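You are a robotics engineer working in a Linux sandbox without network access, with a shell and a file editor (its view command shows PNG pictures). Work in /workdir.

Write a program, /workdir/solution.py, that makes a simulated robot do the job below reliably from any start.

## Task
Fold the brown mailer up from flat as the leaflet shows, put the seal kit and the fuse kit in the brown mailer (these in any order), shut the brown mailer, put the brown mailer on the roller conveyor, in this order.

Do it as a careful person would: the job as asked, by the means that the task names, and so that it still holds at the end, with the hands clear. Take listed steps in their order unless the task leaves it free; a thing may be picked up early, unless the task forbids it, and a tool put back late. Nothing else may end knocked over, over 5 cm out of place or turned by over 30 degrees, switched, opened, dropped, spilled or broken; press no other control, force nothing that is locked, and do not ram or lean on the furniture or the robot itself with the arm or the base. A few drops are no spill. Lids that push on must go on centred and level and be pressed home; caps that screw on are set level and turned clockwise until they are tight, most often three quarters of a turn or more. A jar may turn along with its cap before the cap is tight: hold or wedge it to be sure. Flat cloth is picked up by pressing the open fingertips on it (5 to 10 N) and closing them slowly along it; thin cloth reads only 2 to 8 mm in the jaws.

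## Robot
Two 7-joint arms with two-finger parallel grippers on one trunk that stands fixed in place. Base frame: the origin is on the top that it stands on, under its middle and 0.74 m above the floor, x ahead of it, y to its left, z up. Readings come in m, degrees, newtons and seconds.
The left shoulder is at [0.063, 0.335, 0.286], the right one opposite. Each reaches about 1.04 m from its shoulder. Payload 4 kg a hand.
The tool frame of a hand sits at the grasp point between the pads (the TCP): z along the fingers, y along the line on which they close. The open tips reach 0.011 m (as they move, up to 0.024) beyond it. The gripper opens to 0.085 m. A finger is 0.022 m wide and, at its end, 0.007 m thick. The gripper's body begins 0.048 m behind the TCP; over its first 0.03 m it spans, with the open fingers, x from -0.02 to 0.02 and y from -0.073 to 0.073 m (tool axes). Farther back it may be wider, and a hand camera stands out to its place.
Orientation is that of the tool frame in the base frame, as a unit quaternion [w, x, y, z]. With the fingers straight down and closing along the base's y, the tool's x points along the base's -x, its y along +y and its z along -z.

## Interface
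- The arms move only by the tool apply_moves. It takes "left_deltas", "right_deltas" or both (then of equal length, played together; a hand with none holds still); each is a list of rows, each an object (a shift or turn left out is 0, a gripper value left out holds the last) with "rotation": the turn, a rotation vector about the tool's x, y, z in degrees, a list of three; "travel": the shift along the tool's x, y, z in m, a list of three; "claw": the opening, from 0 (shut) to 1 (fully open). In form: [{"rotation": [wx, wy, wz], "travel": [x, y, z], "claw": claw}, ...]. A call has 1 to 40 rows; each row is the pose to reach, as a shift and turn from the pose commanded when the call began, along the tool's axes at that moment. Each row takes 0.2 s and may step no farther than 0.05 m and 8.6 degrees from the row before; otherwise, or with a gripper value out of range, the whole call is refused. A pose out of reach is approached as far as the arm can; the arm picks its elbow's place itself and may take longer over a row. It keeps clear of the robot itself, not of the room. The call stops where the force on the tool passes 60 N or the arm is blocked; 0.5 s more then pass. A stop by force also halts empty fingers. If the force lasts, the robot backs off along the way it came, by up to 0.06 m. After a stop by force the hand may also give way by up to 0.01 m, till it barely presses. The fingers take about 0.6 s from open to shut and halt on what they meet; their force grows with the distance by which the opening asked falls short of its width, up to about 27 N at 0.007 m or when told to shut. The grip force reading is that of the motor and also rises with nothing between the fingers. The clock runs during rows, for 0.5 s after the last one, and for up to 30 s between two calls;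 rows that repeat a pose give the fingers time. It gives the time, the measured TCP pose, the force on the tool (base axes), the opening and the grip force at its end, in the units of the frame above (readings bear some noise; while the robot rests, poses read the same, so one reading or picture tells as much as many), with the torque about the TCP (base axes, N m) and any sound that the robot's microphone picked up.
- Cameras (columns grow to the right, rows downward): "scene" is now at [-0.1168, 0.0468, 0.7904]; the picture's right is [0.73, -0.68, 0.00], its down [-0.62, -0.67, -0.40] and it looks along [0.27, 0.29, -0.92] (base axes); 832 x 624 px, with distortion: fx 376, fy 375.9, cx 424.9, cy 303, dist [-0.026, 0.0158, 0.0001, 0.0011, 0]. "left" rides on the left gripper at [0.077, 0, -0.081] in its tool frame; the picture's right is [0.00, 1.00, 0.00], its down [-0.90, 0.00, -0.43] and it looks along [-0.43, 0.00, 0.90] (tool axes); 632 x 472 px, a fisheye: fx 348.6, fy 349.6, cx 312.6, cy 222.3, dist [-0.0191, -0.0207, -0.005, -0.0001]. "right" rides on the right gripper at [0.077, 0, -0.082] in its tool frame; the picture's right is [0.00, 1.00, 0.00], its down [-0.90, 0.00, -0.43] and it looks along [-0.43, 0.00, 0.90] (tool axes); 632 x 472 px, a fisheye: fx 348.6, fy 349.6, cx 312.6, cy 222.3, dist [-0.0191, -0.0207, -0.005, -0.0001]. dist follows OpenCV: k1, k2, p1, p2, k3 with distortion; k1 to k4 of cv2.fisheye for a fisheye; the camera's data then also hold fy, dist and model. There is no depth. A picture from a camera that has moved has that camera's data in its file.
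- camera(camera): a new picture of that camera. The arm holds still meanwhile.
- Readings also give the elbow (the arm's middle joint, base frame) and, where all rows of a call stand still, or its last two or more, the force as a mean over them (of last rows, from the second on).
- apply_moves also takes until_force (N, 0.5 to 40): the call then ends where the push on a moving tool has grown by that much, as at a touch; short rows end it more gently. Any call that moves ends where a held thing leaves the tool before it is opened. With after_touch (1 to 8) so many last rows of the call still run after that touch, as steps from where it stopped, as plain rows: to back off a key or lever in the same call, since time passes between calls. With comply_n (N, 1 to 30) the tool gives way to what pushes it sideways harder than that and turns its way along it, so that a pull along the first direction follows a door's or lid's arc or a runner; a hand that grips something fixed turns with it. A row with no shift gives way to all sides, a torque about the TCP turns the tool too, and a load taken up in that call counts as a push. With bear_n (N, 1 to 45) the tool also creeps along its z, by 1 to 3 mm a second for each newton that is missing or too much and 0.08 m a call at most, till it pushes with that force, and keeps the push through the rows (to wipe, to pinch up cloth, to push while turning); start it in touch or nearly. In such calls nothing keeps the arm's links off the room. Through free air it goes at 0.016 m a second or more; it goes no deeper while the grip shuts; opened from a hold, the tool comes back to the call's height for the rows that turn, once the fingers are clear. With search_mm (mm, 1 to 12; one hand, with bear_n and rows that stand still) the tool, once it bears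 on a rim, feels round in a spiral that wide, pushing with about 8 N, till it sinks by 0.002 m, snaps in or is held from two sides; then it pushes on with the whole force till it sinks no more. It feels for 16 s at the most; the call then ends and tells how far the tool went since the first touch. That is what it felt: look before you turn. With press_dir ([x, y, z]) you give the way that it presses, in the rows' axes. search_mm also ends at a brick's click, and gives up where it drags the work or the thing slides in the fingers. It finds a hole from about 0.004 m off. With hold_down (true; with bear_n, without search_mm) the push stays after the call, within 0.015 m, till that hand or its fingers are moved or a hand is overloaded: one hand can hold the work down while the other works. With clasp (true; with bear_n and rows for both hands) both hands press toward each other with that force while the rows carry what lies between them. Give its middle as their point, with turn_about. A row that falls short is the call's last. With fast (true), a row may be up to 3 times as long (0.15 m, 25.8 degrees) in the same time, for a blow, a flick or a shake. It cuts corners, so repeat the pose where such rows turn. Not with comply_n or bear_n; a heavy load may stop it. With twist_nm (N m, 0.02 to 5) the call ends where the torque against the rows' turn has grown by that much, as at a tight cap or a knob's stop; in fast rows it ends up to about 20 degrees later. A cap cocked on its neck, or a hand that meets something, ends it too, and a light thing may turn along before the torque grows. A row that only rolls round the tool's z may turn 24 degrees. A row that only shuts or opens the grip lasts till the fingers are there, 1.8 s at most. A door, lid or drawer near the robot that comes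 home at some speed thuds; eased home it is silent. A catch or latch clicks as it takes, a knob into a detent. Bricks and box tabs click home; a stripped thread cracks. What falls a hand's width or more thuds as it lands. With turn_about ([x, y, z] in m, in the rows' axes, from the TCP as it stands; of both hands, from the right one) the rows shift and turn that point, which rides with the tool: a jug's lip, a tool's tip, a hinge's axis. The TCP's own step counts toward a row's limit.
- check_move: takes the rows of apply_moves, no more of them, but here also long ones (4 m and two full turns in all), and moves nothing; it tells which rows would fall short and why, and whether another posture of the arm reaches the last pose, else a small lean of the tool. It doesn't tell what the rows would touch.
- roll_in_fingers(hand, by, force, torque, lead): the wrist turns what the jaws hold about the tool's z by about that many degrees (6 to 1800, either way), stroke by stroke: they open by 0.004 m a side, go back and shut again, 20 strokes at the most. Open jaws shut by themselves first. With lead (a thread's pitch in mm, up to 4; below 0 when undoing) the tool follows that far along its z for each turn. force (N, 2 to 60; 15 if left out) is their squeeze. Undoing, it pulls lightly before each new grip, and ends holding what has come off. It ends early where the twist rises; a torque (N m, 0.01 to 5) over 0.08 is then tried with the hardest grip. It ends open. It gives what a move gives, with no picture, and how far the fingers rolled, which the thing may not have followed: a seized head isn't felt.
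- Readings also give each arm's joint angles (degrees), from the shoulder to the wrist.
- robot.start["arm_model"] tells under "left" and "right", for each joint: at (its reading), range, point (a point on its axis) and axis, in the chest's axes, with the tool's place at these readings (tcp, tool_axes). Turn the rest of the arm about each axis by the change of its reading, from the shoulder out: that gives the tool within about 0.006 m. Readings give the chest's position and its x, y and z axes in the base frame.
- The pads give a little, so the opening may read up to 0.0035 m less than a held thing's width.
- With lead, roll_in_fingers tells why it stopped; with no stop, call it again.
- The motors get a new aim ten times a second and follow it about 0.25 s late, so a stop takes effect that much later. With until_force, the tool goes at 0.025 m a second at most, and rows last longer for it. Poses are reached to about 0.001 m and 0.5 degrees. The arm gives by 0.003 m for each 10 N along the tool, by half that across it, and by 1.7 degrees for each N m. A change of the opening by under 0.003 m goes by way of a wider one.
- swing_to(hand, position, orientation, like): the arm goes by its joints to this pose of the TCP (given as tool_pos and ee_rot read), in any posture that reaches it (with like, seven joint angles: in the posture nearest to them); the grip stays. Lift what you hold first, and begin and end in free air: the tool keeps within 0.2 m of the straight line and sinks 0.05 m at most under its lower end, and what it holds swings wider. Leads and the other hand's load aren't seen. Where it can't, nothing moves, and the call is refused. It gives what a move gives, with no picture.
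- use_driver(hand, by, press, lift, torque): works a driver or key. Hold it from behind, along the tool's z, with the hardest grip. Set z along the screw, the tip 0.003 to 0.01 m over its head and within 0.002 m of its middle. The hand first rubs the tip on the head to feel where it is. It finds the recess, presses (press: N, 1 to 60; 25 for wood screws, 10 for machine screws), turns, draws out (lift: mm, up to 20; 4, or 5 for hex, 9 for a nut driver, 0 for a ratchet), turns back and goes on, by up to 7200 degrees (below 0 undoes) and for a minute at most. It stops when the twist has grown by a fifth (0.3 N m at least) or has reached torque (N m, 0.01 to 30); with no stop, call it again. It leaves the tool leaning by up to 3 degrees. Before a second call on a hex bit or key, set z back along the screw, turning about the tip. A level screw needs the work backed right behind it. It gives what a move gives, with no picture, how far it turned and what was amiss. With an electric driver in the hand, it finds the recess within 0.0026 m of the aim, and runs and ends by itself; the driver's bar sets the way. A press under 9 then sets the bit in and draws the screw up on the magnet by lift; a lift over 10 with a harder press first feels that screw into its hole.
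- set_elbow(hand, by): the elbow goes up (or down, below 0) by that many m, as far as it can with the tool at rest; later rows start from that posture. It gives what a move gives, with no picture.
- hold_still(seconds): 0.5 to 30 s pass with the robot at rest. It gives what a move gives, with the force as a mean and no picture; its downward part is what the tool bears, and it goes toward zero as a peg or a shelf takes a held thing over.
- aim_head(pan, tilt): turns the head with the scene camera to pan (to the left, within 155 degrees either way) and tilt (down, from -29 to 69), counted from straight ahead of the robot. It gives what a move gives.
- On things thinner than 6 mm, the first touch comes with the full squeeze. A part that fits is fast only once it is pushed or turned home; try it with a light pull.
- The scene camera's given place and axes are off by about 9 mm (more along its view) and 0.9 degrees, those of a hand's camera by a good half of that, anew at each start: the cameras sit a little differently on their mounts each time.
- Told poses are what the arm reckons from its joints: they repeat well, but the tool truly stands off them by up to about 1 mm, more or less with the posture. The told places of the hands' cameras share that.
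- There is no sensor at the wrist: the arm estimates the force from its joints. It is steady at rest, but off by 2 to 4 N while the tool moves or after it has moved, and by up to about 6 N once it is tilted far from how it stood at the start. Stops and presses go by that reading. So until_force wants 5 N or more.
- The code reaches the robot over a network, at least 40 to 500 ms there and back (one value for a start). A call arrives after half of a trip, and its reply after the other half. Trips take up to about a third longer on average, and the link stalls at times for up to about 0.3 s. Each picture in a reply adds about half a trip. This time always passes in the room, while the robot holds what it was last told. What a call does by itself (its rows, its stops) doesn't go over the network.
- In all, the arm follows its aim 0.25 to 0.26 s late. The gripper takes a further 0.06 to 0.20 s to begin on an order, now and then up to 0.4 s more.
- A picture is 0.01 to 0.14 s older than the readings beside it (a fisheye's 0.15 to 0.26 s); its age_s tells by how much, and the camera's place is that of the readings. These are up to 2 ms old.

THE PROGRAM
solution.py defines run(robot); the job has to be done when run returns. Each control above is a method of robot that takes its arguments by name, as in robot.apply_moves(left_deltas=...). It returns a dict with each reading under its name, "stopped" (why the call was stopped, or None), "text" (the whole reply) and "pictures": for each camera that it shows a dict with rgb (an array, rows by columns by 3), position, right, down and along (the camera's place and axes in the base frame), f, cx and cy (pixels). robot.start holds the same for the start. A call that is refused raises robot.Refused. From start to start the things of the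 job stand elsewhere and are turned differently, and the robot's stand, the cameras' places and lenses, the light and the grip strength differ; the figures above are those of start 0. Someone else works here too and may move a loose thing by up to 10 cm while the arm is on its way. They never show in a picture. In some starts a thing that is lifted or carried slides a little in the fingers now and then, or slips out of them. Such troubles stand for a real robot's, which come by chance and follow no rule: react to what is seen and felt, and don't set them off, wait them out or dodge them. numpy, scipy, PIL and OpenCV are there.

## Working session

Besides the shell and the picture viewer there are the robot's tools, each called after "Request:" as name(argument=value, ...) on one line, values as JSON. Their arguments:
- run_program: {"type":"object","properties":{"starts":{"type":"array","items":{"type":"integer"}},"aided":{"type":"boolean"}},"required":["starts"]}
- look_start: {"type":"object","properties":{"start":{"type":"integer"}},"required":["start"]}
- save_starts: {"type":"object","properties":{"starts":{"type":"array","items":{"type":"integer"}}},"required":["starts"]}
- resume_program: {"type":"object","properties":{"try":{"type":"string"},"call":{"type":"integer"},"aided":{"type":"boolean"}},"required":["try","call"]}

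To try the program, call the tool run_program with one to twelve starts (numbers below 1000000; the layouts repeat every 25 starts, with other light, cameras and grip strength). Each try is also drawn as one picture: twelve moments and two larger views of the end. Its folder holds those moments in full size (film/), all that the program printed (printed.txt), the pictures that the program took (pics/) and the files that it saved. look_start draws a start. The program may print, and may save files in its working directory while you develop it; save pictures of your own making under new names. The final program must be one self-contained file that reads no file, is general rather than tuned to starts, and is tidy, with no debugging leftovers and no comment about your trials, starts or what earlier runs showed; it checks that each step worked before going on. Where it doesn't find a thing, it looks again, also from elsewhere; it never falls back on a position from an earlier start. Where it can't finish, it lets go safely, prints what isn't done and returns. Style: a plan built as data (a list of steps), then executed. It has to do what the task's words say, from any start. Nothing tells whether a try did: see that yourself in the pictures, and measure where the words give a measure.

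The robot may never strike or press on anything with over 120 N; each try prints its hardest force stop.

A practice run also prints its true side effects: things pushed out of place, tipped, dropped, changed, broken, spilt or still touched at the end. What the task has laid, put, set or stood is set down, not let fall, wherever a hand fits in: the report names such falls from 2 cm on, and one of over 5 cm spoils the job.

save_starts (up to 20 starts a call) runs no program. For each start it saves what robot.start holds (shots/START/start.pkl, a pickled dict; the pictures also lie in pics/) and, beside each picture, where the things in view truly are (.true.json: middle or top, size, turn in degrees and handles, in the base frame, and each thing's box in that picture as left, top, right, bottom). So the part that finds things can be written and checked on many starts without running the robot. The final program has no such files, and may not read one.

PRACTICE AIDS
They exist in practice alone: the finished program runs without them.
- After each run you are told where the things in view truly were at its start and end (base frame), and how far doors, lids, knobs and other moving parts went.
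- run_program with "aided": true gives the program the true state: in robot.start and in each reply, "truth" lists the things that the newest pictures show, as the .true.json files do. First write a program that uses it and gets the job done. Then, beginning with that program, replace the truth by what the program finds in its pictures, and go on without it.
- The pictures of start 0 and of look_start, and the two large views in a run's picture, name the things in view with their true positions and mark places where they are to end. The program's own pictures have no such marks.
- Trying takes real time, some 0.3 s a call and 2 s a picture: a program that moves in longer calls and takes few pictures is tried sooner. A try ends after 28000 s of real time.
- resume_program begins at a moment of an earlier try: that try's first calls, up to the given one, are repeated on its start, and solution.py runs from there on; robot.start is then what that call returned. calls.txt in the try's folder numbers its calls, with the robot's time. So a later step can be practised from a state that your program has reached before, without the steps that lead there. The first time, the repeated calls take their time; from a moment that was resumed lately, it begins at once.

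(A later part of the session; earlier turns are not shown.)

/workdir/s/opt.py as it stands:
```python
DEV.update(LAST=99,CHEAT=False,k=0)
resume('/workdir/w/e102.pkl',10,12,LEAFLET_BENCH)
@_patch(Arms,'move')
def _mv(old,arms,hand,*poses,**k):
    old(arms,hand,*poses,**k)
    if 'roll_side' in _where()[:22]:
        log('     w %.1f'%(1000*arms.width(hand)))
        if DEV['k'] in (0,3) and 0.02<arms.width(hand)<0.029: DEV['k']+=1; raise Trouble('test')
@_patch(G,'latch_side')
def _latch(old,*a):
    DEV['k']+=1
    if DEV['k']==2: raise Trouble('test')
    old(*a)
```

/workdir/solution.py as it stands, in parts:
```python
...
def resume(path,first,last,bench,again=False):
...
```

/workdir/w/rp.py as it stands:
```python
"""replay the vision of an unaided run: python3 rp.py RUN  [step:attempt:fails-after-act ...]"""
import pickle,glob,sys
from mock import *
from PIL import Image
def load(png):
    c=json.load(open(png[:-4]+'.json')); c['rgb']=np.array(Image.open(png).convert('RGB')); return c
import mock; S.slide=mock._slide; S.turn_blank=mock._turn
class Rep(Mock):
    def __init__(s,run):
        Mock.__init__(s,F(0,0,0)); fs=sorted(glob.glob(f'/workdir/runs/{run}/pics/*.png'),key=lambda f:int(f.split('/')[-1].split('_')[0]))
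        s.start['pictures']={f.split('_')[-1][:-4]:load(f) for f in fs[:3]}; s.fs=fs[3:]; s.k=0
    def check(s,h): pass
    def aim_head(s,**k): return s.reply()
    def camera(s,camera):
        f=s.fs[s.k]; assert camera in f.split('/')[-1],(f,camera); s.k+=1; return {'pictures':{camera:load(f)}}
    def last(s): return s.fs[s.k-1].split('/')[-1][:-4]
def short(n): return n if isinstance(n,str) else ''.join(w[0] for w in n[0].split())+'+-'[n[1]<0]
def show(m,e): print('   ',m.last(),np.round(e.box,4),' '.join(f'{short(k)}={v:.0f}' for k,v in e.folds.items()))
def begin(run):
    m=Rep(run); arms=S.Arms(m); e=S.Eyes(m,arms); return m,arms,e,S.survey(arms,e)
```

Request:
resume_program(try="044_start102", call=427, aided=true)

```text
start 102: the program ran to its end; ended at 1548 s after 211 calls; force stops 0; side effects: none; picture: runs/048_start102/film.png
truly, at the start (base frame, m): brown mailer middle [0.007, -0.169, 0.002], turned -101.0 degrees; seal kit middle [0.086, 0.112, 0.009], turned -26.0 degrees; brown mailer inside top [0.011, -0.169, 0.003], turned -101.0 degrees; fuse kit middle [0.235, 0.134, 0.009], turned -106.0 degrees; roller conveyor top [0.165, -0.575, 0.05], turned -90.0 degrees; leaflet middle [0.442, -0.133, 0.133], turned -93.0 degrees; fourteenth dispatch roller middle [0.366, -0.575, 0.038], turned to 0.0 degrees (shut 0.0, open 360.0); thirteenth dispatch roller middle [0.335, -0.575, 0.038], turned to 0.0 degrees (shut 0.0, open 360.0); twelfth dispatch roller middle [0.304, -0.575, 0.038], turned to 0.0 degrees (shut 0.0, open 360.0); eleventh dispatch roller middle [0.273, -0.575, 0.038], turned to 0.0 degrees (shut 0.0, open 360.0); tenth dispatch roller middle [0.242, -0.575, 0.038], turned to 0.0 degrees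 (shut 0.0, open 360.0); ninth dispatch roller middle [0.211, -0.575, 0.038], turned to 0.0 degrees (shut 0.0, open 360.0); brown mailer left lid wing middle [0.189, -0.104, 0.002], turned to 0.0 degrees (shut 90.0, open 0.0); eighth dispatch roller middle [0.18, -0.575, 0.038], turned to 0.0 degrees (shut 0.0, open 360.0); brown mailer tuck flap middle [0.246, -0.216, 0.002], turned to -0.0 degrees (shut 90.0, open 0.0); seventh dispatch roller middle [0.149, -0.575, 0.038], turned to 0.0 degrees (shut 0.0, open 360.0)
truly, at the end (base frame, m): brown mailer middle [0.284, 0.163, 0.002], turned -95.0 degrees; seal kit middle [0.58, 0.202, 0.009], turned -90.0 degrees; brown mailer inside top [0.288, 0.162, 0.003], turned -95.0 degrees; fuse kit middle [0.581, 0.327, 0.009], turned -90.0 degrees; roller conveyor top [0.165, -0.575, 0.05], turned -90.0 degrees; fourteenth dispatch roller middle [0.366, -0.575, 0.038], turned to 0.0 degrees (shut 0.0, open 360.0); thirteenth dispatch roller middle [0.335, -0.575, 0.038], turned to 0.0 degrees (shut 0.0, open 360.0); twelfth dispatch roller middle [0.304, -0.575, 0.038], turned to 0.0 degrees (shut 0.0, open 360.0); brown mailer left lid wing middle [0.389, 0.252, 0.098], turned to 0.0 degrees (shut 90.0, open 0.0); eleventh dispatch roller middle [0.273, -0.575, 0.038], turned to 0.0 degrees (shut 0.0, open 360.0); tenth dispatch roller middle [0.242, -0.575, 0.038], turned to 0.0 degrees (shut 0.0, open 360.0); ninth dispatch roller middle [0.211, -0.575, 0.038], turned to 0.0 degrees (shut 0.0, open 360.0); brown mailer left wall top middle [0.292, 0.248, 0.06], turned to 93.6 degrees (shut 90.0, open 0.0); eighth dispatch roller middle [0.18, -0.575, 0.038], turned to 0.0 degrees (shut 0.0, open 360.0); brown mailer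 tuck flap middle [0.434, 0.149, 0.153], turned to 0.8 degrees (shut 90.0, open 0.0); seventh dispatch roller middle [0.149, -0.575, 0.038], turned to 0.0 degrees (shut 0.0, open 360.0)
truly, parts that move: fourteenth dispatch roller turns from 0 (shut) to 360 (open) degrees: 0 at the start, 0 to 0 on the way, 0 at the end; thirteenth dispatch roller turns from 0 (shut) to 360 (open) degrees: 0 at the start, 0 to 0 on the way, 0 at the end; twelfth dispatch roller turns from 0 (shut) to 360 (open) degrees: 0 at the start, 0 to 0 on the way, 0 at the end; eleventh dispatch roller turns from 0 (shut) to 360 (open) degrees: 0 at the start, 0 to 0 on the way, 0 at the end; tenth dispatch roller turns from 0 (shut) to 360 (open) degrees: 0 at the start, 0 to 0 on the way, 0 at the end; ninth dispatch roller turns from 0 (shut) to 360 (open) degrees: 0 at the start, 0 to 0 on the way, 0 at the end; brown mailer left lid wing turns from 90 (shut) to 0 (open) degrees: 0 at the start, 0 to 0.1 on the way, 0 at the end; eighth dispatch roller turns from 0 (shut) to 360 (open) degrees: 0 at the start, 0 to 0 on the way, 0 at the end
Could not roll in the wall of one end: test.
Could not roll in the wall of one end: test.
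Could not roll in the wall of one end: test.
The mailer is folded, packed, shut and on the conveyor.
```

```bash
cd /workdir; cut -c1-150 runs/048_start102/log.txt | sed -E 's/apply_ //; s/_mv:[0-9]+<//; s/<fold_side:[0-9]*//' | grep -v confirm
```

```text
     0 == #0 roll in the wall of one end ('left', -1) 
     0    #1 camera view:648<look_round:665<find_mailer:699< |  fe-=87 be-=88 at(0.309 0.236 -135.0)
     0   find (0.307 0.236 -135.0) e(-2.2 -0.1 -0.0)  cpu0.5
  1056    #3 swing_ travel:319<hold:825 |  front=87 back=84 lid=-41 fe+=88 be+=88 F2 F2
  1076    #14 swing_ travel:319<get_under:854<_under:1664<rai |  at(0.310 0.238 -135.0) F4 F36
  1092    #23 get_under:862<_under:1664<raise |  r-=5 i-=5 F10 F36
  1092   edge felt -3.8 mm
  1097    #24 raise_side:950 |  r-=12 o-=62 F3 F37
  1103    #25 raise_side:954 |  r-=92 i-=9 o-=77 F8 F37
  1107    #26 raise_side:957 |  r-=47 i-=1 F2 F36
  1114    #28 swing_ travel:319<roll_side:977 |  at(0.310 0.240 -135.2) F2 F36
  1121    #30 roll_side:978 |  r-=74 i-=5 o-=85 F5 F35
  1121      w 60.0
  1126    #31 roll_side:981 |  fe-=90 r-=98 i-=54 o-=90 F9 F36
  1126      w 32.4
  1128    #32 roll_side:984 |  i-=61 F8 F37
  1128      w 26.1
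  1132    #33 release:348<withdraw:354 |  fe-=87 r-=57 i-=31 o-=51 F2 F36
  1150 == #41 roll in the wall of one end ('left', -1) AGAIN
  1150   find (0.308 0.240 -135.1) e(-3.3 -1.3 -0.1) o-=59/51 r-=0/57 i-=91/31 cpu1.1
  1150   BADFOLD r- 0 57
  1150   BADFOLD i- 91 31
  1184    #58 travel:324<roll_side:974<fold_s |  at(0.311 0.242 -135.5) F5 F38
  1188    #59 roll_side:975 |  r-=63 i-=33 o-=70 F3 F37
  1188      w 50.4
  1193    #60 roll_side:981 |  fe-=90 r-=98 i-=53 o-=90 F9 F36
  1193      w 32.7
  1195    #61 roll_side:984 |  i-=60 F9 F36
  1195      w 26.4
  1196    #62 roll_side:984 |  r-=91 i-=71 F7 F36
  1196      w 23.1
  1198    #63 roll_side:984 |  r-=83 i-=83 F4 F36
  1198      w 20.1
  1199    #64 roll_side:984 |  r-=77 i-=92 F5 F36
  1199      w 17.7
  1201    #65 roll_side:984 |  r-=70 i-=110 F11 F37
  1201      w 9.6
  1205   heard click, click release:348<withdraw:354
  1205    #66 release:348<withdraw:354 |  r-=80 i-=99 F2 F36
  1224 == #74 roll in the wall of one end ('left', -1) AGAIN
  1224   find (0.309 0.242 -134.9) e(-3.1 -0.6 0.1) o-=89/90 r-=88/80 i-=91/99 cpu0.9
  1256    #90 swing_ travel:319<roll_side:974 |  at(0.312 0.244 -135.0) F2 F39
  1262      w 49.5
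  1268    #93 roll_side:981 |  r-=83 i-=96 F9 F37
  1268      w 33.3
  1269      w 26.1
  1270      w 18.0
  1272      w 10.5
  1273      w 9.6
  1286    #103 latch_side:1007<_latch:1704<fol |  r-=95 i-=86 F24 F36
  1292    #106 swing_ travel:319<rest:331<withdraw:356 |  at(0.312 0.246 -135.0) F2 F37
  1306   find (0.309 0.245 -134.8) e(-2.7 -0.2 0.2) o-=89/90 r-=88/94 i-=91/86 cpu0.9
  1306 == #115 roll in the wall of one end ('right', 1) 
  1306   find (0.309 0.245 -134.8) e(-2.7 -0.3 0.2) r-=88/94 i-=91/86 cpu0.5
  1329    #124 slide:1222<bring:1238 |  at(0.282 0.163 -95.0) F4 F2
  1339   find (0.281 0.162 -95.0) e(-1.3 -1.1 0.0) r-=88/94 i-=91/86 cpu0.5
  1391    #152 get_under:862<_under:1664<raise |  r+=4 i+=4 F34 F7
  1391   edge felt 0.0 mm
  1396    #153 raise_side:950 |  o+=63 r+=8 i+=8 F33 F3
  1402    #154 raise_side:954 |  o+=78 r+=92 F34 F6
  1406    #155 raise_side:957 |  r+=45 i+=1 F34 F1
  1407    #156 travel:315<roll_side:977<fold_s |  o+=47 F35 F1
  1420    #159 roll_side:978 |  o+=83 r+=74 i+=5 F36 F3
  1420      w 60.0
  1425    #160 roll_side:981 |  o+=90 r+=99 i+=53 F35 F5
  1425      w 32.1
  1426    #161 roll_side:984 |  i+=61 F36 F3
  1426      w 26.1
  1429    #162 release:348<withdraw:354 |  o+=51 r+=56 i+=30 F35 F2
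  1451 == #170 roll in the wall of one end ('right', 1) AGAIN
  1451   find (0.282 0.162 -95.3) e(-1.5 -0.6 -0.3) r-=88/94 i-=91/86 o+=54/51 r+=0/56 i+=91/30 cpu1.0
  1451   BADFOLD r+ 0 56
  1451   BADFOLD i+ 91 30
  1490    #188 roll_side:975 |  o+=65 r+=65 i+=33 F33 F2
  1490      w 53.1
  1496    #189 roll_side:981 |  o+=89 r+=98 i+=57 F35 F2
  1496      w 32.4
  1498    #190 roll_side:984 |  i+=64 at(0.284 0.163 -95.5) F35 F3
  1498      w 24.9
  1500    #191 roll_side:984 |  r+=84 i+=82 F35 F6
  1500      w 20.4
  1501    #192 roll_side:984 |  r+=70 i+=108 F34 F4
  1501      w 10.8
  1502      w 9.3
  1505    #194 latch_side:1002<_latch:1704<fol |  F34 F16
  1507   heard click, click latch_side:1003<_latch:1704
  1507    #195 latch_side:1003<_latch:1704<fol |  r+=83 i+=98 F34 F4
  1515    #199 latch_side:1007<_latch:1704<fol |  r+=94 i+=87 F37 F21
  1547   find (0.283 0.162 -95.3) e(-1.2 -1.0 -0.3) r-=88/94 i-=91/86 o+=90/90 r+=88/93 i+=91/87 cpu0.9
  1547 END
```

```bash
cd /workdir
echo "DEV.update(LAST=99,CHEAT=False)" > s/opt.py; (cd w; python3 mock.py 99 0 2 | grep -E "start|^        |Error|Trace" | head -20); sh w/mk final; cp solution.py old/solution_final2.py; rm -rf old/s_final2; cp -r s old/s_final2; diff old/solution_final1.py solution.py | grep '^>' | cut -c1-150
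```

```text
start 0
         l.J7 ['shut_lid:325'] [0.179 0.012 0.074]
         r.J4 ['carry_to_conveyor:272', 'go:259'] [ 0.197 -0.118  0.07 ]
start 2
         l.J6 ['rest:331', 'travel:315'] [0.41  0.528 0.298]
         l.J6 ['rest:331', 'travel:315'] [0.416 0.341 0.3  ]
         r.J6 ['crease_tuck:269', 'travel:319'] [0.38  0.134 0.3  ]
         l.J6 ['crease_wing:290', 'travel:319'] [0.353 0.401 0.299]
>         self.robot, self.reading, self.sounds, self.aim = robot, dict(robot.start), "", {}
>         self.pressing, self.landing = None, None
>         pose, self.pressing, self.landing = self.aim[hand], hand, self.measured(hand).tip
>     def crept(self, frame):
>         """The frame of the work, which has crept along with the pressing hand since that landed on it."""
>         return Frame(*(frame.point(0, 0, 0) + self.measured(self.pressing).tip - self.landing)[:2], frame.yaw)
> 
>     @staticmethod
>     def likeliest(views, box, folds, guesses):
>         """The folds, changed by the guess that best explains where there is card; unchanged if the views don't tell."""
>         def merit(guess):
>             sheets = mailer_sheets({**folds, **guess})
>         best = max(guesses, key=merit)
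>         return {**folds, **best} if merit(best) > merit({}) + 100 else folds
>     def measure_mailer(self, view, box, expected, guesses):
>         """The mailer's frame and folds from a rough frame. The creases in `expected` are measured afresh, from the best guess on."""
>         for choice in (guesses, *([{crease: angle} for angle in range(-50, 121, 10)] for crease in expected)):
>             folds = self.likeliest(views, box, folds, choice)
>     def find_mailer(self, expected=(), guesses=({},)):
>                 box, folds = self.measure_mailer(view, view.search(sheets, BROWN, *region), expected, guesses)
>     def take_stock(self, wanted):
>         """Finds the mailer when each of the wanted folds may be as it was, half made or made."""
>         before = {crease: self.folds.get(crease, 0) for crease in wanted}
>         stages = ((before[crease], 0.6 * angle, angle) for crease, angle in wanted.items())
>         self.find_mailer(before, [dict(zip(wanted, angles)) for angles in itertools.product(*stages)])
> 
> def roll_side(arms, box, hand, side, half_rolled):
>     """With the jaws astride the wall, stands it up, combs the inner wall down and pinches it against the outer one."""
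>     if half_rolled:
>         arms.travel(hand, astride(0.08, 0.082, 35, 0.075).backed(0.05))
>         arms.move(hand, astride(0.08, 0.082, 35, 0.075), astride(0.078, 0.078, 35, 0.058), astride(0.066, 0.072, 25, 0.05), step=0.005)
>     else:
>         arms.travel(hand, folding(45, 50, 0.04, 0.04))
>         arms.move(hand, folding(45, 50, 0.04), folding(60, 60, 0.04), folding(75, 70, 0.035), folding(88, 80, 0.03), step=0.008)
>     for stage, gap in enumerate((0.024, 0.016, 0.008, 0, 0, 0, 0)):
>         arms.move(hand, astride(outside - held, 0.015 + 0.001 * stage, 0, held).opened(gap / OPENING), step=0.003, pause=2)
>         if not gap and arms.width(hand) < 0.013:
>             break
>     outer, rim, inner = (eyes.folds.get((panel, side), 0) for panel in ("outer", "rim", "inner"))
>     half_rolled = outer > 30 and rim + inner > 70
>     if not half_rolled:
>         raise_side(arms, arms.crept(eyes.box), hand, side)
>     roll_side(arms, arms.crept(eyes.box), hand, side, half_rolled)
>     latch_side(arms, arms.crept(eyes.box), hand, side)
>     if again:
>         eyes.take_stock(step.folds)
>     elif step.way or step.folds:
>         eyes.find_mailer()
```

Request:
run_program(starts=[127,128,144,177,105,106,108,109,110,111,113,114], aided=false)

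```text
start 127: the program ran to its end; ended at 1858 s after 794 calls; force stops 0; side effects: none; picture: runs/049_start127/film.png
truly, at the start (base frame, m): brown mailer middle [0.007, -0.169, 0.002], turned -101.0 degrees; seal kit middle [0.086, 0.112, 0.009], turned -26.0 degrees; brown mailer inside top [0.011, -0.169, 0.003], turned -101.0 degrees; fuse kit middle [0.235, 0.134, 0.009], turned -106.0 degrees; roller conveyor top [0.165, -0.575, 0.05], turned -90.0 degrees; leaflet middle [0.442, -0.133, 0.133], turned -93.0 degrees; fourteenth dispatch roller middle [0.366, -0.575, 0.038], turned to 0.0 degrees (shut 0.0, open 360.0); thirteenth dispatch roller middle [0.335, -0.575, 0.038], turned to 0.0 degrees (shut 0.0, open 360.0); twelfth dispatch roller middle [0.304, -0.575, 0.038], turned to 0.0 degrees (shut 0.0, open 360.0); brown mailer left lid wing middle [0.189, -0.104, 0.002], turned to 0.0 degrees (shut 90.0, open 0.0); eleventh dispatch roller middle [0.273, -0.575, 0.038], turned to 0.0 degrees (shut 0.0, open 360.0); brown mailer tuck flap middle [0.246, -0.216, 0.002], turned to -0.0 degrees (shut 90.0, open 0.0); tenth dispatch roller middle [0.242, -0.575, 0.038], turned to 0.0 degrees (shut 0.0, open 360.0); ninth dispatch roller middle [0.211, -0.575, 0.038], turned to 0.0 degrees (shut 0.0, open 360.0); brown mailer lid middle [0.169, -0.201, 0.002], turned to -0.0 degrees (shut 90.0, open 0.0); brown mailer left back ear middle [0.109, -0.078, 0.002], turned to 0.0 degrees (shut 90.0, open 0.0)
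truly, at the end (base frame, m): brown mailer left wall top middle [0.182, -0.489, 0.11], turned to 93.3 degrees (shut 90.0, open 0.0); brown mailer back wall middle [0.236, -0.574, 0.081], turned to 91.3 degrees (shut 90.0, open 0.0); brown mailer lid middle [0.182, -0.574, 0.108], turned to 90.9 degrees (shut 90.0, open 0.0); brown mailer left lid wing middle [0.183, -0.5, 0.087], turned to 96.7 degrees (shut 90.0, open 0.0); fourteenth dispatch roller middle [0.366, -0.575, 0.038], turned to 0.0 degrees (shut 0.0, open 360.0); brown mailer left outer wall middle [0.182, -0.486, 0.081], turned to 89.5 degrees (shut 90.0, open 0.0); thirteenth dispatch roller middle [0.335, -0.575, 0.038], turned to 0.0 degrees (shut 0.0, open 360.0); twelfth dispatch roller middle [0.304, -0.575, 0.038], turned to 0.0 degrees (shut 0.0, open 360.0); eleventh dispatch roller middle [0.273, -0.575, 0.038], turned to 0.0 degrees (shut 0.0, open 360.0); tenth dispatch roller middle [0.242, -0.575, 0.038], turned to 0.0 degrees (shut 0.0, open 360.0); brown mailer right wall top middle [0.183, -0.66, 0.111], turned to 89.7 degrees (shut 90.0, open 0.0); ninth dispatch roller middle [0.211, -0.575, 0.038], turned to 0.5 degrees (shut 0.0, open 360.0); brown mailer right inner wall middle [0.183, -0.656, 0.082], turned to 89.6 degrees (shut 90.0, open 0.0); brown mailer front wall middle [0.128, -0.575, 0.081], turned to 89.0 degrees (shut 90.0, open 0.0); brown mailer right outer wall middle [0.183, -0.663, 0.081], turned to 89.5 degrees (shut 90.0, open 0.0); eighth dispatch roller middle [0.18, -0.575, 0.038], turned to 0.6 degrees (shut 0.0, open 360.0)
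truly, parts that move: fourteenth dispatch roller turns from 0 (shut) to 360 (open) degrees: 0 at the start, 0 to 0 on the way, 0 at the end; thirteenth dispatch roller turns from 0 (shut) to 360 (open) degrees: 0 at the start, 0 to 0 on the way, 0 at the end; twelfth dispatch roller turns from 0 (shut) to 360 (open) degrees: 0 at the start, 0 to 0 on the way, 0 at the end; brown mailer left lid wing turns from 90 (shut) to 0 (open) degrees: 0 at the start, -0.3 to 167.7 on the way, 96.7 at the end; eleventh dispatch roller turns from 0 (shut) to 360 (open) degrees: 0 at the start, 0 to 0 on the way, 0 at the end; brown mailer tuck flap turns from 90 (shut) to 0 (open) degrees: -0 at the start, -0 to 131.1 on the way, 88.3 at the end; tenth dispatch roller turns from 0 (shut) to 360 (open) degrees: 0 at the start, 0 to 0 on the way, 0 at the end; ninth dispatch roller turns from 0 (shut) to 360 (open) degrees: 0 at the start, 0 to 0.5 on the way, 0.5 at the end
The mailer is folded, packed, shut and on the conveyor.

start 128: the program ran to its end; ended at 1948 s after 808 calls; force stops 0; side effects: none; picture: runs/049_start128/film.png
truly, at the start (base frame, m): brown mailer middle [0.033, -0.165, 0.002], turned -100.0 degrees; seal kit middle [0.016, 0.155, 0.009], turned -8.0 degrees; brown mailer inside top [0.037, -0.166, 0.003], turned -100.0 degrees; fuse kit middle [0.182, 0.06, 0.009], turned -37.0 degrees; roller conveyor top [0.165, -0.575, 0.05], turned -90.0 degrees; leaflet middle [0.468, -0.208, 0.133], turned -98.0 degrees; fourteenth dispatch roller middle [0.366, -0.575, 0.038], turned to 0.0 degrees (shut 0.0, open 360.0); thirteenth dispatch roller middle [0.335, -0.575, 0.038], turned to 0.0 degrees (shut 0.0, open 360.0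); twelfth dispatch roller middle [0.304, -0.575, 0.038], turned to 0.0 degrees (shut 0.0, open 360.0); eleventh dispatch roller middle [0.273, -0.575, 0.038], turned to 0.0 degrees (shut 0.0, open 360.0); tenth dispatch roller middle [0.242, -0.575, 0.038], turned to 0.0 degrees (shut 0.0, open 360.0); brown mailer tuck flap middle [0.273, -0.208, 0.002], turned to -0.0 degrees (shut 90.0, open 0.0); brown mailer left lid wing middle [0.213, -0.097, 0.002], turned to 0.0 degrees (shut 90.0, open 0.0); ninth dispatch roller middle [0.211, -0.575, 0.038], turned to 0.0 degrees (shut 0.0, open 360.0); eighth dispatch roller middle [0.18, -0.575, 0.038], turned to 0.0 degrees (shut 0.0, open 360.0); brown mailer lid middle [0.196, -0.194, 0.002], turned to -0.0 degrees (shut 90.0, open 0.0)
truly, at the end (base frame, m): brown mailer left wall top middle [0.181, -0.491, 0.11], turned to 92.9 degrees (shut 90.0, open 0.0); brown mailer back wall middle [0.233, -0.577, 0.081], turned to 91.3 degrees (shut 90.0, open 0.0); brown mailer lid middle [0.18, -0.576, 0.109], turned to 90.4 degrees (shut 90.0, open 0.0); brown mailer left lid wing middle [0.181, -0.501, 0.088], turned to 95.5 degrees (shut 90.0, open 0.0); fourteenth dispatch roller middle [0.366, -0.575, 0.038], turned to 0.0 degrees (shut 0.0, open 360.0); brown mailer left outer wall middle [0.181, -0.488, 0.081], turned to 89.5 degrees (shut 90.0, open 0.0); thirteenth dispatch roller middle [0.335, -0.575, 0.038], turned to 0.0 degrees (shut 0.0, open 360.0); twelfth dispatch roller middle [0.304, -0.575, 0.038], turned to 0.0 degrees (shut 0.0, open 360.0); eleventh dispatch roller middle [0.273, -0.575, 0.038], turned to 0.0 degrees (shut 0.0, open 360.0); tenth dispatch roller middle [0.242, -0.575, 0.038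], turned to 0.0 degrees (shut 0.0, open 360.0); brown mailer right wall top middle [0.179, -0.661, 0.11], turned to 92.4 degrees (shut 90.0, open 0.0); ninth dispatch roller middle [0.211, -0.575, 0.038], turned to 1.5 degrees (shut 0.0, open 360.0); brown mailer front wall middle [0.126, -0.576, 0.081], turned to 89.0 degrees (shut 90.0, open 0.0); brown mailer right inner wall middle [0.179, -0.658, 0.081], turned to 86.9 degrees (shut 90.0, open 0.0); eighth dispatch roller middle [0.18, -0.575, 0.038], turned to 3.2 degrees (shut 0.0, open 360.0); brown mailer right outer wall middle [0.179, -0.665, 0.081], turned to 89.5 degrees (shut 90.0, open 0.0)
truly, parts that move: fourteenth dispatch roller turns from 0 (shut) to 360 (open) degrees: 0 at the start, 0 to 0 on the way, 0 at the end; thirteenth dispatch roller turns from 0 (shut) to 360 (open) degrees: 0 at the start, 0 to 0 on the way, 0 at the end; twelfth dispatch roller turns from 0 (shut) to 360 (open) degrees: 0 at the start, 0 to 0 on the way, 0 at the end; eleventh dispatch roller turns from 0 (shut) to 360 (open) degrees: 0 at the start, 0 to 0 on the way, 0 at the end; tenth dispatch roller turns from 0 (shut) to 360 (open) degrees: 0 at the start, 0 to 0 on the way, 0 at the end; brown mailer tuck flap turns from 90 (shut) to 0 (open) degrees: -0 at the start, -0 to 131.1 on the way, 88.9 at the end; brown mailer left lid wing turns from 90 (shut) to 0 (open) degrees: 0 at the start, -0.5 to 165.3 on the way, 95.5 at the end; ninth dispatch roller turns from 0 (shut) to 360 (open) degrees: 0 at the start, 0 to 1.5 on the way, 1.5 at the end
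The mailer is folded, packed, shut and on the conveyor.

start 144: the program ran to its end; ended at 1877 s after 841 calls; force stops 0; side effects: none; picture: runs/049_start144/film.png
truly, at the start (base frame, m): brown mailer middle [0.049, -0.164, 0.002], turned -79.0 degrees; seal kit middle [-0.004, 0.151, 0.009], turned 118.0 degrees; brown mailer inside top [0.053, -0.163, 0.003], turned -79.0 degrees; fuse kit middle [0.161, 0.064, 0.009], turned 106.0 degrees; roller conveyor top [0.165, -0.575, 0.05], turned -90.0 degrees; fourteenth dispatch roller middle [0.366, -0.575, 0.038], turned to 0.0 degrees (shut 0.0, open 360.0); thirteenth dispatch roller middle [0.335, -0.575, 0.038], turned to 0.0 degrees (shut 0.0, open 360.0); twelfth dispatch roller middle [0.304, -0.575, 0.038], turned to 0.0 degrees (shut 0.0, open 360.0); leaflet middle [0.475, -0.188, 0.133], turned -95.0 degrees; eleventh dispatch roller middle [0.273, -0.575, 0.038], turned to 0.0 degrees (shut 0.0, open 360.0); tenth dispatch roller middle [0.242, -0.575, 0.038], turned to 0.0 degrees (shut 0.0, open 360.0); ninth dispatch roller middle [0.211, -0.575, 0.038], turned to 0.0 degrees (shut 0.0, open 360.0); eighth dispatch roller middle [0.18, -0.575, 0.038], turned to 0.0 degrees (shut 0.0, open 360.0); seventh dispatch roller middle [0.149, -0.575, 0.038], turned to 0.0 degrees (shut 0.0, open 360.0); sixth dispatch roller middle [0.118, -0.575, 0.038], turned to 0.0 degrees (shut 0.0, open 360.0); brown mailer tuck flap middle [0.287, -0.116, 0.002], turned to -0.0 degrees (shut 90.0, open 0.0)
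truly, at the end (base frame, m): brown mailer left wall top middle [0.18, -0.49, 0.11], turned to 92.9 degrees (shut 90.0, open 0.0); brown mailer back wall middle [0.234, -0.575, 0.081], turned to 91.3 degrees (shut 90.0, open 0.0); brown mailer lid middle [0.181, -0.575, 0.109], turned to 90.9 degrees (shut 90.0, open 0.0); brown mailer left lid wing middle [0.181, -0.5, 0.087], turned to 94.5 degrees (shut 90.0, open 0.0); fourteenth dispatch roller middle [0.366, -0.575, 0.038], turned to 0.0 degrees (shut 0.0, open 360.0); brown mailer left outer wall middle [0.18, -0.486, 0.081], turned to 89.5 degrees (shut 90.0, open 0.0); thirteenth dispatch roller middle [0.335, -0.575, 0.038], turned to 0.0 degrees (shut 0.0, open 360.0); twelfth dispatch roller middle [0.304, -0.575, 0.038], turned to 0.0 degrees (shut 0.0, open 360.0); eleventh dispatch roller middle [0.273, -0.575, 0.038], turned to 0.0 degrees (shut 0.0, open 360.0); tenth dispatch roller middle [0.242, -0.575, 0.038], turned to 0.0 degrees (shut 0.0, open 360.0); brown mailer right wall top middle [0.181, -0.66, 0.11], turned to 92.5 degrees (shut 90.0, open 0.0); ninth dispatch roller middle [0.211, -0.575, 0.038], turned to 4.2 degrees (shut 0.0, open 360.0); brown mailer right inner wall middle [0.181, -0.656, 0.081], turned to 86.8 degrees (shut 90.0, open 0.0); brown mailer front wall middle [0.126, -0.575, 0.081], turned to 88.9 degrees (shut 90.0, open 0.0); eighth dispatch roller middle [0.18, -0.575, 0.038], turned to 0.9 degrees (shut 0.0, open 360.0); brown mailer right outer wall middle [0.181, -0.663, 0.081], turned to 89.5 degrees (shut 90.0, open 0.0)
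truly, parts that move: fourteenth dispatch roller turns from 0 (shut) to 360 (open) degrees: 0 at the start, 0 to 0 on the way, 0 at the end; thirteenth dispatch roller turns from 0 (shut) to 360 (open) degrees: 0 at the start, 0 to 0 on the way, 0 at the end; twelfth dispatch roller turns from 0 (shut) to 360 (open) degrees: 0 at the start, 0 to 0 on the way, 0 at the end; eleventh dispatch roller turns from 0 (shut) to 360 (open) degrees: 0 at the start, 0 to 0 on the way, 0 at the end; tenth dispatch roller turns from 0 (shut) to 360 (open) degrees: 0 at the start, 0 to 0 on the way, 0 at the end; ninth dispatch roller turns from 0 (shut) to 360 (open) degrees: 0 at the start, 0 to 4.2 on the way, 4.2 at the end; eighth dispatch roller turns from 0 (shut) to 360 (open) degrees: 0 at the start, 0 to 0.9 on the way, 0.9 at the end; seventh dispatch roller turns from 0 (shut) to 360 (open) degrees: 0 at the start, -2.2 to 0 on the way, -1.5 at the end
Could not put the seal kit aside: the seal kit did not get there: stopped in row 11 (right hand): the held thing left the tool; the commanded pose is now the measured one.
The mailer is folded, packed, shut and on the conveyor.

start 177: the program ran to its end; ended at 1868 s after 801 calls; force stops 0; side effects: none; picture: runs/049_start177/film.png
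truly, at the start (base frame, m): brown mailer middle [0.007, -0.169, 0.002], turned -101.0 degrees; seal kit middle [0.086, 0.112, 0.009], turned -26.0 degrees; brown mailer inside top [0.011, -0.169, 0.003], turned -101.0 degrees; fuse kit middle [0.235, 0.134, 0.009], turned -106.0 degrees; roller conveyor top [0.165, -0.575, 0.05], turned -90.0 degrees; fourteenth dispatch roller middle [0.366, -0.575, 0.038], turned to 0.0 degrees (shut 0.0, open 360.0); thirteenth dispatch roller middle [0.335, -0.575, 0.038], turned to 0.0 degrees (shut 0.0, open 360.0); leaflet middle [0.442, -0.133, 0.133], turned -93.0 degrees; twelfth dispatch roller middle [0.304, -0.575, 0.038], turned to 0.0 degrees (shut 0.0, open 360.0); eleventh dispatch roller middle [0.273, -0.575, 0.038], turned to 0.0 degrees (shut 0.0, open 360.0); tenth dispatch roller middle [0.242, -0.575, 0.038], turned to 0.0 degrees (shut 0.0, open 360.0); ninth dispatch roller middle [0.211, -0.575, 0.038], turned to 0.0 degrees (shut 0.0, open 360.0); eighth dispatch roller middle [0.18, -0.575, 0.038], turned to 0.0 degrees (shut 0.0, open 360.0); brown mailer left lid wing middle [0.189, -0.104, 0.002], turned to 0.0 degrees (shut 90.0, open 0.0); seventh dispatch roller middle [0.149, -0.575, 0.038], turned to 0.0 degrees (shut 0.0, open 360.0); brown mailer tuck flap middle [0.246, -0.216, 0.002], turned to -0.0 degrees (shut 90.0, open 0.0)
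truly, at the end (base frame, m): brown mailer left wall top middle [0.179, -0.49, 0.11], turned to 93.0 degrees (shut 90.0, open 0.0); brown mailer back wall middle [0.233, -0.575, 0.081], turned to 91.3 degrees (shut 90.0, open 0.0); brown mailer lid middle [0.18, -0.575, 0.109], turned to 90.8 degrees (shut 90.0, open 0.0); brown mailer left lid wing middle [0.18, -0.501, 0.087], turned to 96.4 degrees (shut 90.0, open 0.0); fourteenth dispatch roller middle [0.366, -0.575, 0.038], turned to 0.0 degrees (shut 0.0, open 360.0); brown mailer left outer wall middle [0.179, -0.487, 0.081], turned to 89.5 degrees (shut 90.0, open 0.0); thirteenth dispatch roller middle [0.335, -0.575, 0.038], turned to 0.0 degrees (shut 0.0, open 360.0); twelfth dispatch roller middle [0.304, -0.575, 0.038], turned to 0.0 degrees (shut 0.0, open 360.0); eleventh dispatch roller middle [0.273, -0.575, 0.038], turned to 0.0 degrees (shut 0.0, open 360.0); tenth dispatch roller middle [0.242, -0.575, 0.038], turned to 0.0 degrees (shut 0.0, open 360.0); brown mailer right wall top middle [0.18, -0.66, 0.11], turned to 92.3 degrees (shut 90.0, open 0.0); ninth dispatch roller middle [0.211, -0.575, 0.038], turned to 0.5 degrees (shut 0.0, open 360.0); brown mailer right inner wall middle [0.18, -0.657, 0.081], turned to 87.0 degrees (shut 90.0, open 0.0); brown mailer front wall middle [0.125, -0.575, 0.081], turned to 88.8 degrees (shut 90.0, open 0.0); eighth dispatch roller middle [0.18, -0.575, 0.038], turned to 0.1 degrees (shut 0.0, open 360.0); brown mailer right outer wall middle [0.18, -0.664, 0.081], turned to 89.5 degrees (shut 90.0, open 0.0)
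truly, parts that move: fourteenth dispatch roller turns from 0 (shut) to 360 (open) degrees: 0 at the start, 0 to 0 on the way, 0 at the end; thirteenth dispatch roller turns from 0 (shut) to 360 (open) degrees: 0 at the start, 0 to 0 on the way, 0 at the end; twelfth dispatch roller turns from 0 (shut) to 360 (open) degrees: 0 at the start, 0 to 0 on the way, 0 at the end; eleventh dispatch roller turns from 0 (shut) to 360 (open) degrees: 0 at the start, 0 to 0 on the way, 0 at the end; tenth dispatch roller turns from 0 (shut) to 360 (open) degrees: 0 at the start, 0 to 0 on the way, 0 at the end; ninth dispatch roller turns from 0 (shut) to 360 (open) degrees: 0 at the start, 0 to 0.7 on the way, 0.5 at the end; eighth dispatch roller turns from 0 (shut) to 360 (open) degrees: 0 at the start, -0.1 to 0.1 on the way, 0.1 at the end; brown mailer left lid wing turns from 90 (shut) to 0 (open) degrees: 0 at the start, -0.2 to 167.1 on the way, 96.4 at the end
The mailer is folded, packed, shut and on the conveyor.

start 105: the program ran to its end; ended at 1708 s after 656 calls; force stops 0; side effects: none; picture: runs/049_start105/film.png
truly, at the start (base frame, m): brown mailer middle [0.204, 0.269, 0.002], turned 113.0 degrees; seal kit middle [0.245, -0.077, 0.009], turned -50.0 degrees; brown mailer inside top [0.201, 0.267, 0.003], turned 113.0 degrees; fuse kit middle [0.086, -0.198, 0.009], turned -12.0 degrees; roller conveyor top [0.085, 0.625, 0.05], turned 90.0 degrees; first dispatch roller middle [0.287, 0.625, 0.038], turned to 0.0 degrees (shut 0.0, open 360.0); brown mailer left inner wall middle [0.275, 0.099, 0.002], turned to 0.0 degrees (shut 90.0, open 0.0); second dispatch roller middle [0.256, 0.625, 0.038], turned to 0.0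 degrees (shut 0.0, open 360.0); brown mailer left wall top middle [0.262, 0.129, 0.002], turned to 0.0 degrees (shut 90.0, open 0.0); third dispatch roller middle [0.225, 0.625, 0.038], turned to 0.0 degrees (shut 0.0, open 360.0); brown mailer left outer wall middle [0.25, 0.16, 0.002], turned to -0.0 degrees (shut 90.0, open 0.0); brown mailer left front ear middle [0.322, 0.2, 0.002], turned to -0.0 degrees (shut 90.0, open 0.0); fourth dispatch roller middle [0.194, 0.625, 0.038], turned to 0.0 degrees (shut 0.0, open 360.0); brown mailer left back ear middle [0.17, 0.137, 0.002], turned to 0.0 degrees (shut 90.0, open 0.0); fifth dispatch roller middle [0.163, 0.625, 0.038], turned to 0.0 degrees (shut 0.0, open 360.0); brown mailer right front ear middle [0.238, 0.4, 0.002], turned to -0.0 degrees (shut 90.0, open 0.0)
truly, at the end (base frame, m): roller conveyor top [0.085, 0.625, 0.05], turned 90.0 degrees; brown mailer right wall top middle [0.18, 0.539, 0.11], turned to 93.5 degrees (shut 90.0, open 0.0); brown mailer right lid wing middle [0.18, 0.55, 0.088], turned to 95.9 degrees (shut 90.0, open 0.0); brown mailer right outer wall middle [0.18, 0.536, 0.081], turned to 89.5 degrees (shut 90.0, open 0.0); brown mailer back wall middle [0.234, 0.625, 0.081], turned to 91.3 degrees (shut 90.0, open 0.0); brown mailer lid middle [0.181, 0.625, 0.11], turned to 89.8 degrees (shut 90.0, open 0.0); first dispatch roller middle [0.287, 0.625, 0.038], turned to 0.0 degrees (shut 0.0, open 360.0); second dispatch roller middle [0.256, 0.625, 0.038], turned to 0.0 degrees (shut 0.0, open 360.0); third dispatch roller middle [0.225, 0.625, 0.038], turned to -3.2 degrees (shut 0.0, open 360.0); brown mailer left wall top middle [0.181, 0.71, 0.11], turned to 93.6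 degrees (shut 90.0, open 0.0); fourth dispatch roller middle [0.194, 0.625, 0.038], turned to -2.8 degrees (shut 0.0, open 360.0); brown mailer front wall middle [0.125, 0.625, 0.081], turned to 87.6 degrees (shut 90.0, open 0.0); brown mailer left inner wall middle [0.181, 0.706, 0.081], turned to 85.7 degrees (shut 90.0, open 0.0); fifth dispatch roller middle [0.163, 0.625, 0.038], turned to 0.8 degrees (shut 0.0, open 360.0); brown mailer left outer wall middle [0.181, 0.713, 0.081], turned to 89.6 degrees (shut 90.0, open 0.0); sixth dispatch roller middle [0.132, 0.625, 0.038], turned to -2.9 degrees (shut 0.0, open 360.0)
truly, parts that move: first dispatch roller turns from 0 (shut) to 360 (open) degrees: 0 at the start, 0 to 0 on the way, 0 at the end; brown mailer left inner wall turns from 90 (shut) to 0 (open) degrees: 0 at the start, 0 to 110.5 on the way, 85.7 at the end; second dispatch roller turns from 0 (shut) to 360 (open) degrees: 0 at the start, 0 to 0 on the way, 0 at the end; brown mailer left wall top turns from 90 (shut) to 0 (open) degrees: 0 at the start, 0 to 94.8 on the way, 93.6 at the end; third dispatch roller turns from 0 (shut) to 360 (open) degrees: 0 at the start, -3.2 to 0 on the way, -3.2 at the end; brown mailer left outer wall turns from 90 (shut) to 0 (open) degrees: -0 at the start, -0 to 90.4 on the way, 89.6 at the end; brown mailer left front ear turns from 90 (shut) to 0 (open) degrees: -0 at the start, -54.7 to 154.7 on the way, 89.4 at the end; fourth dispatch roller turns from 0 (shut) to 360 (open) degrees: 0 at the start, -2.8 to 0 on the way, -2.8 at the end
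The mailer is folded, packed, shut and on the conveyor.

start 106: the program ran to its end; ended at 1708 s after 655 calls; force stops 0; side effects: none; picture: runs/049_start106/film.png
truly, at the start (base frame, m): brown mailer middle [0.276, 0.264, 0.002], turned 89.0 degrees; seal kit middle [0.242, -0.097, 0.009], turned -35.0 degrees; brown mailer inside top [0.272, 0.264, 0.003], turned 89.0 degrees; fuse kit middle [0.131, -0.151, 0.009], turned -84.0 degrees; roller conveyor top [0.085, 0.625, 0.05], turned 90.0 degrees; brown mailer left inner wall middle [0.272, 0.081, 0.002], turned to 0.0 degrees (shut 90.0, open 0.0); brown mailer left wall top middle [0.273, 0.113, 0.002], turned to 0.0 degrees (shut 90.0, open 0.0); brown mailer left front ear middle [0.356, 0.153, 0.002], turned to -0.0 degrees (shut 90.0, open 0.0); brown mailer left outer wall middle [0.273, 0.146, 0.002], turned to -0.0 degrees (shut 90.0, open 0.0); first dispatch roller middle [0.287, 0.625, 0.038], turned to 0.0 degrees (shut 0.0, open 360.0); brown mailer left back ear middle [0.192, 0.157, 0.002], turned to 0.0 degrees (shut 90.0, open 0.0); second dispatch roller middle [0.256, 0.625, 0.038], turned to 0.0 degrees (shut 0.0, open 360.0); brown mailer front wall middle [0.359, 0.262, 0.002], turned to -0.0 degrees (shut 90.0, open 0.0); third dispatch roller middle [0.225, 0.625, 0.038], turned to 0.0 degrees (shut 0.0, open 360.0); brown mailer right inner wall middle [0.28, 0.447, 0.002], turned to 0.0 degrees (shut 90.0, open 0.0); brown mailer right front ear middle [0.36, 0.371, 0.002], turned to -0.0 degrees (shut 90.0, open 0.0)
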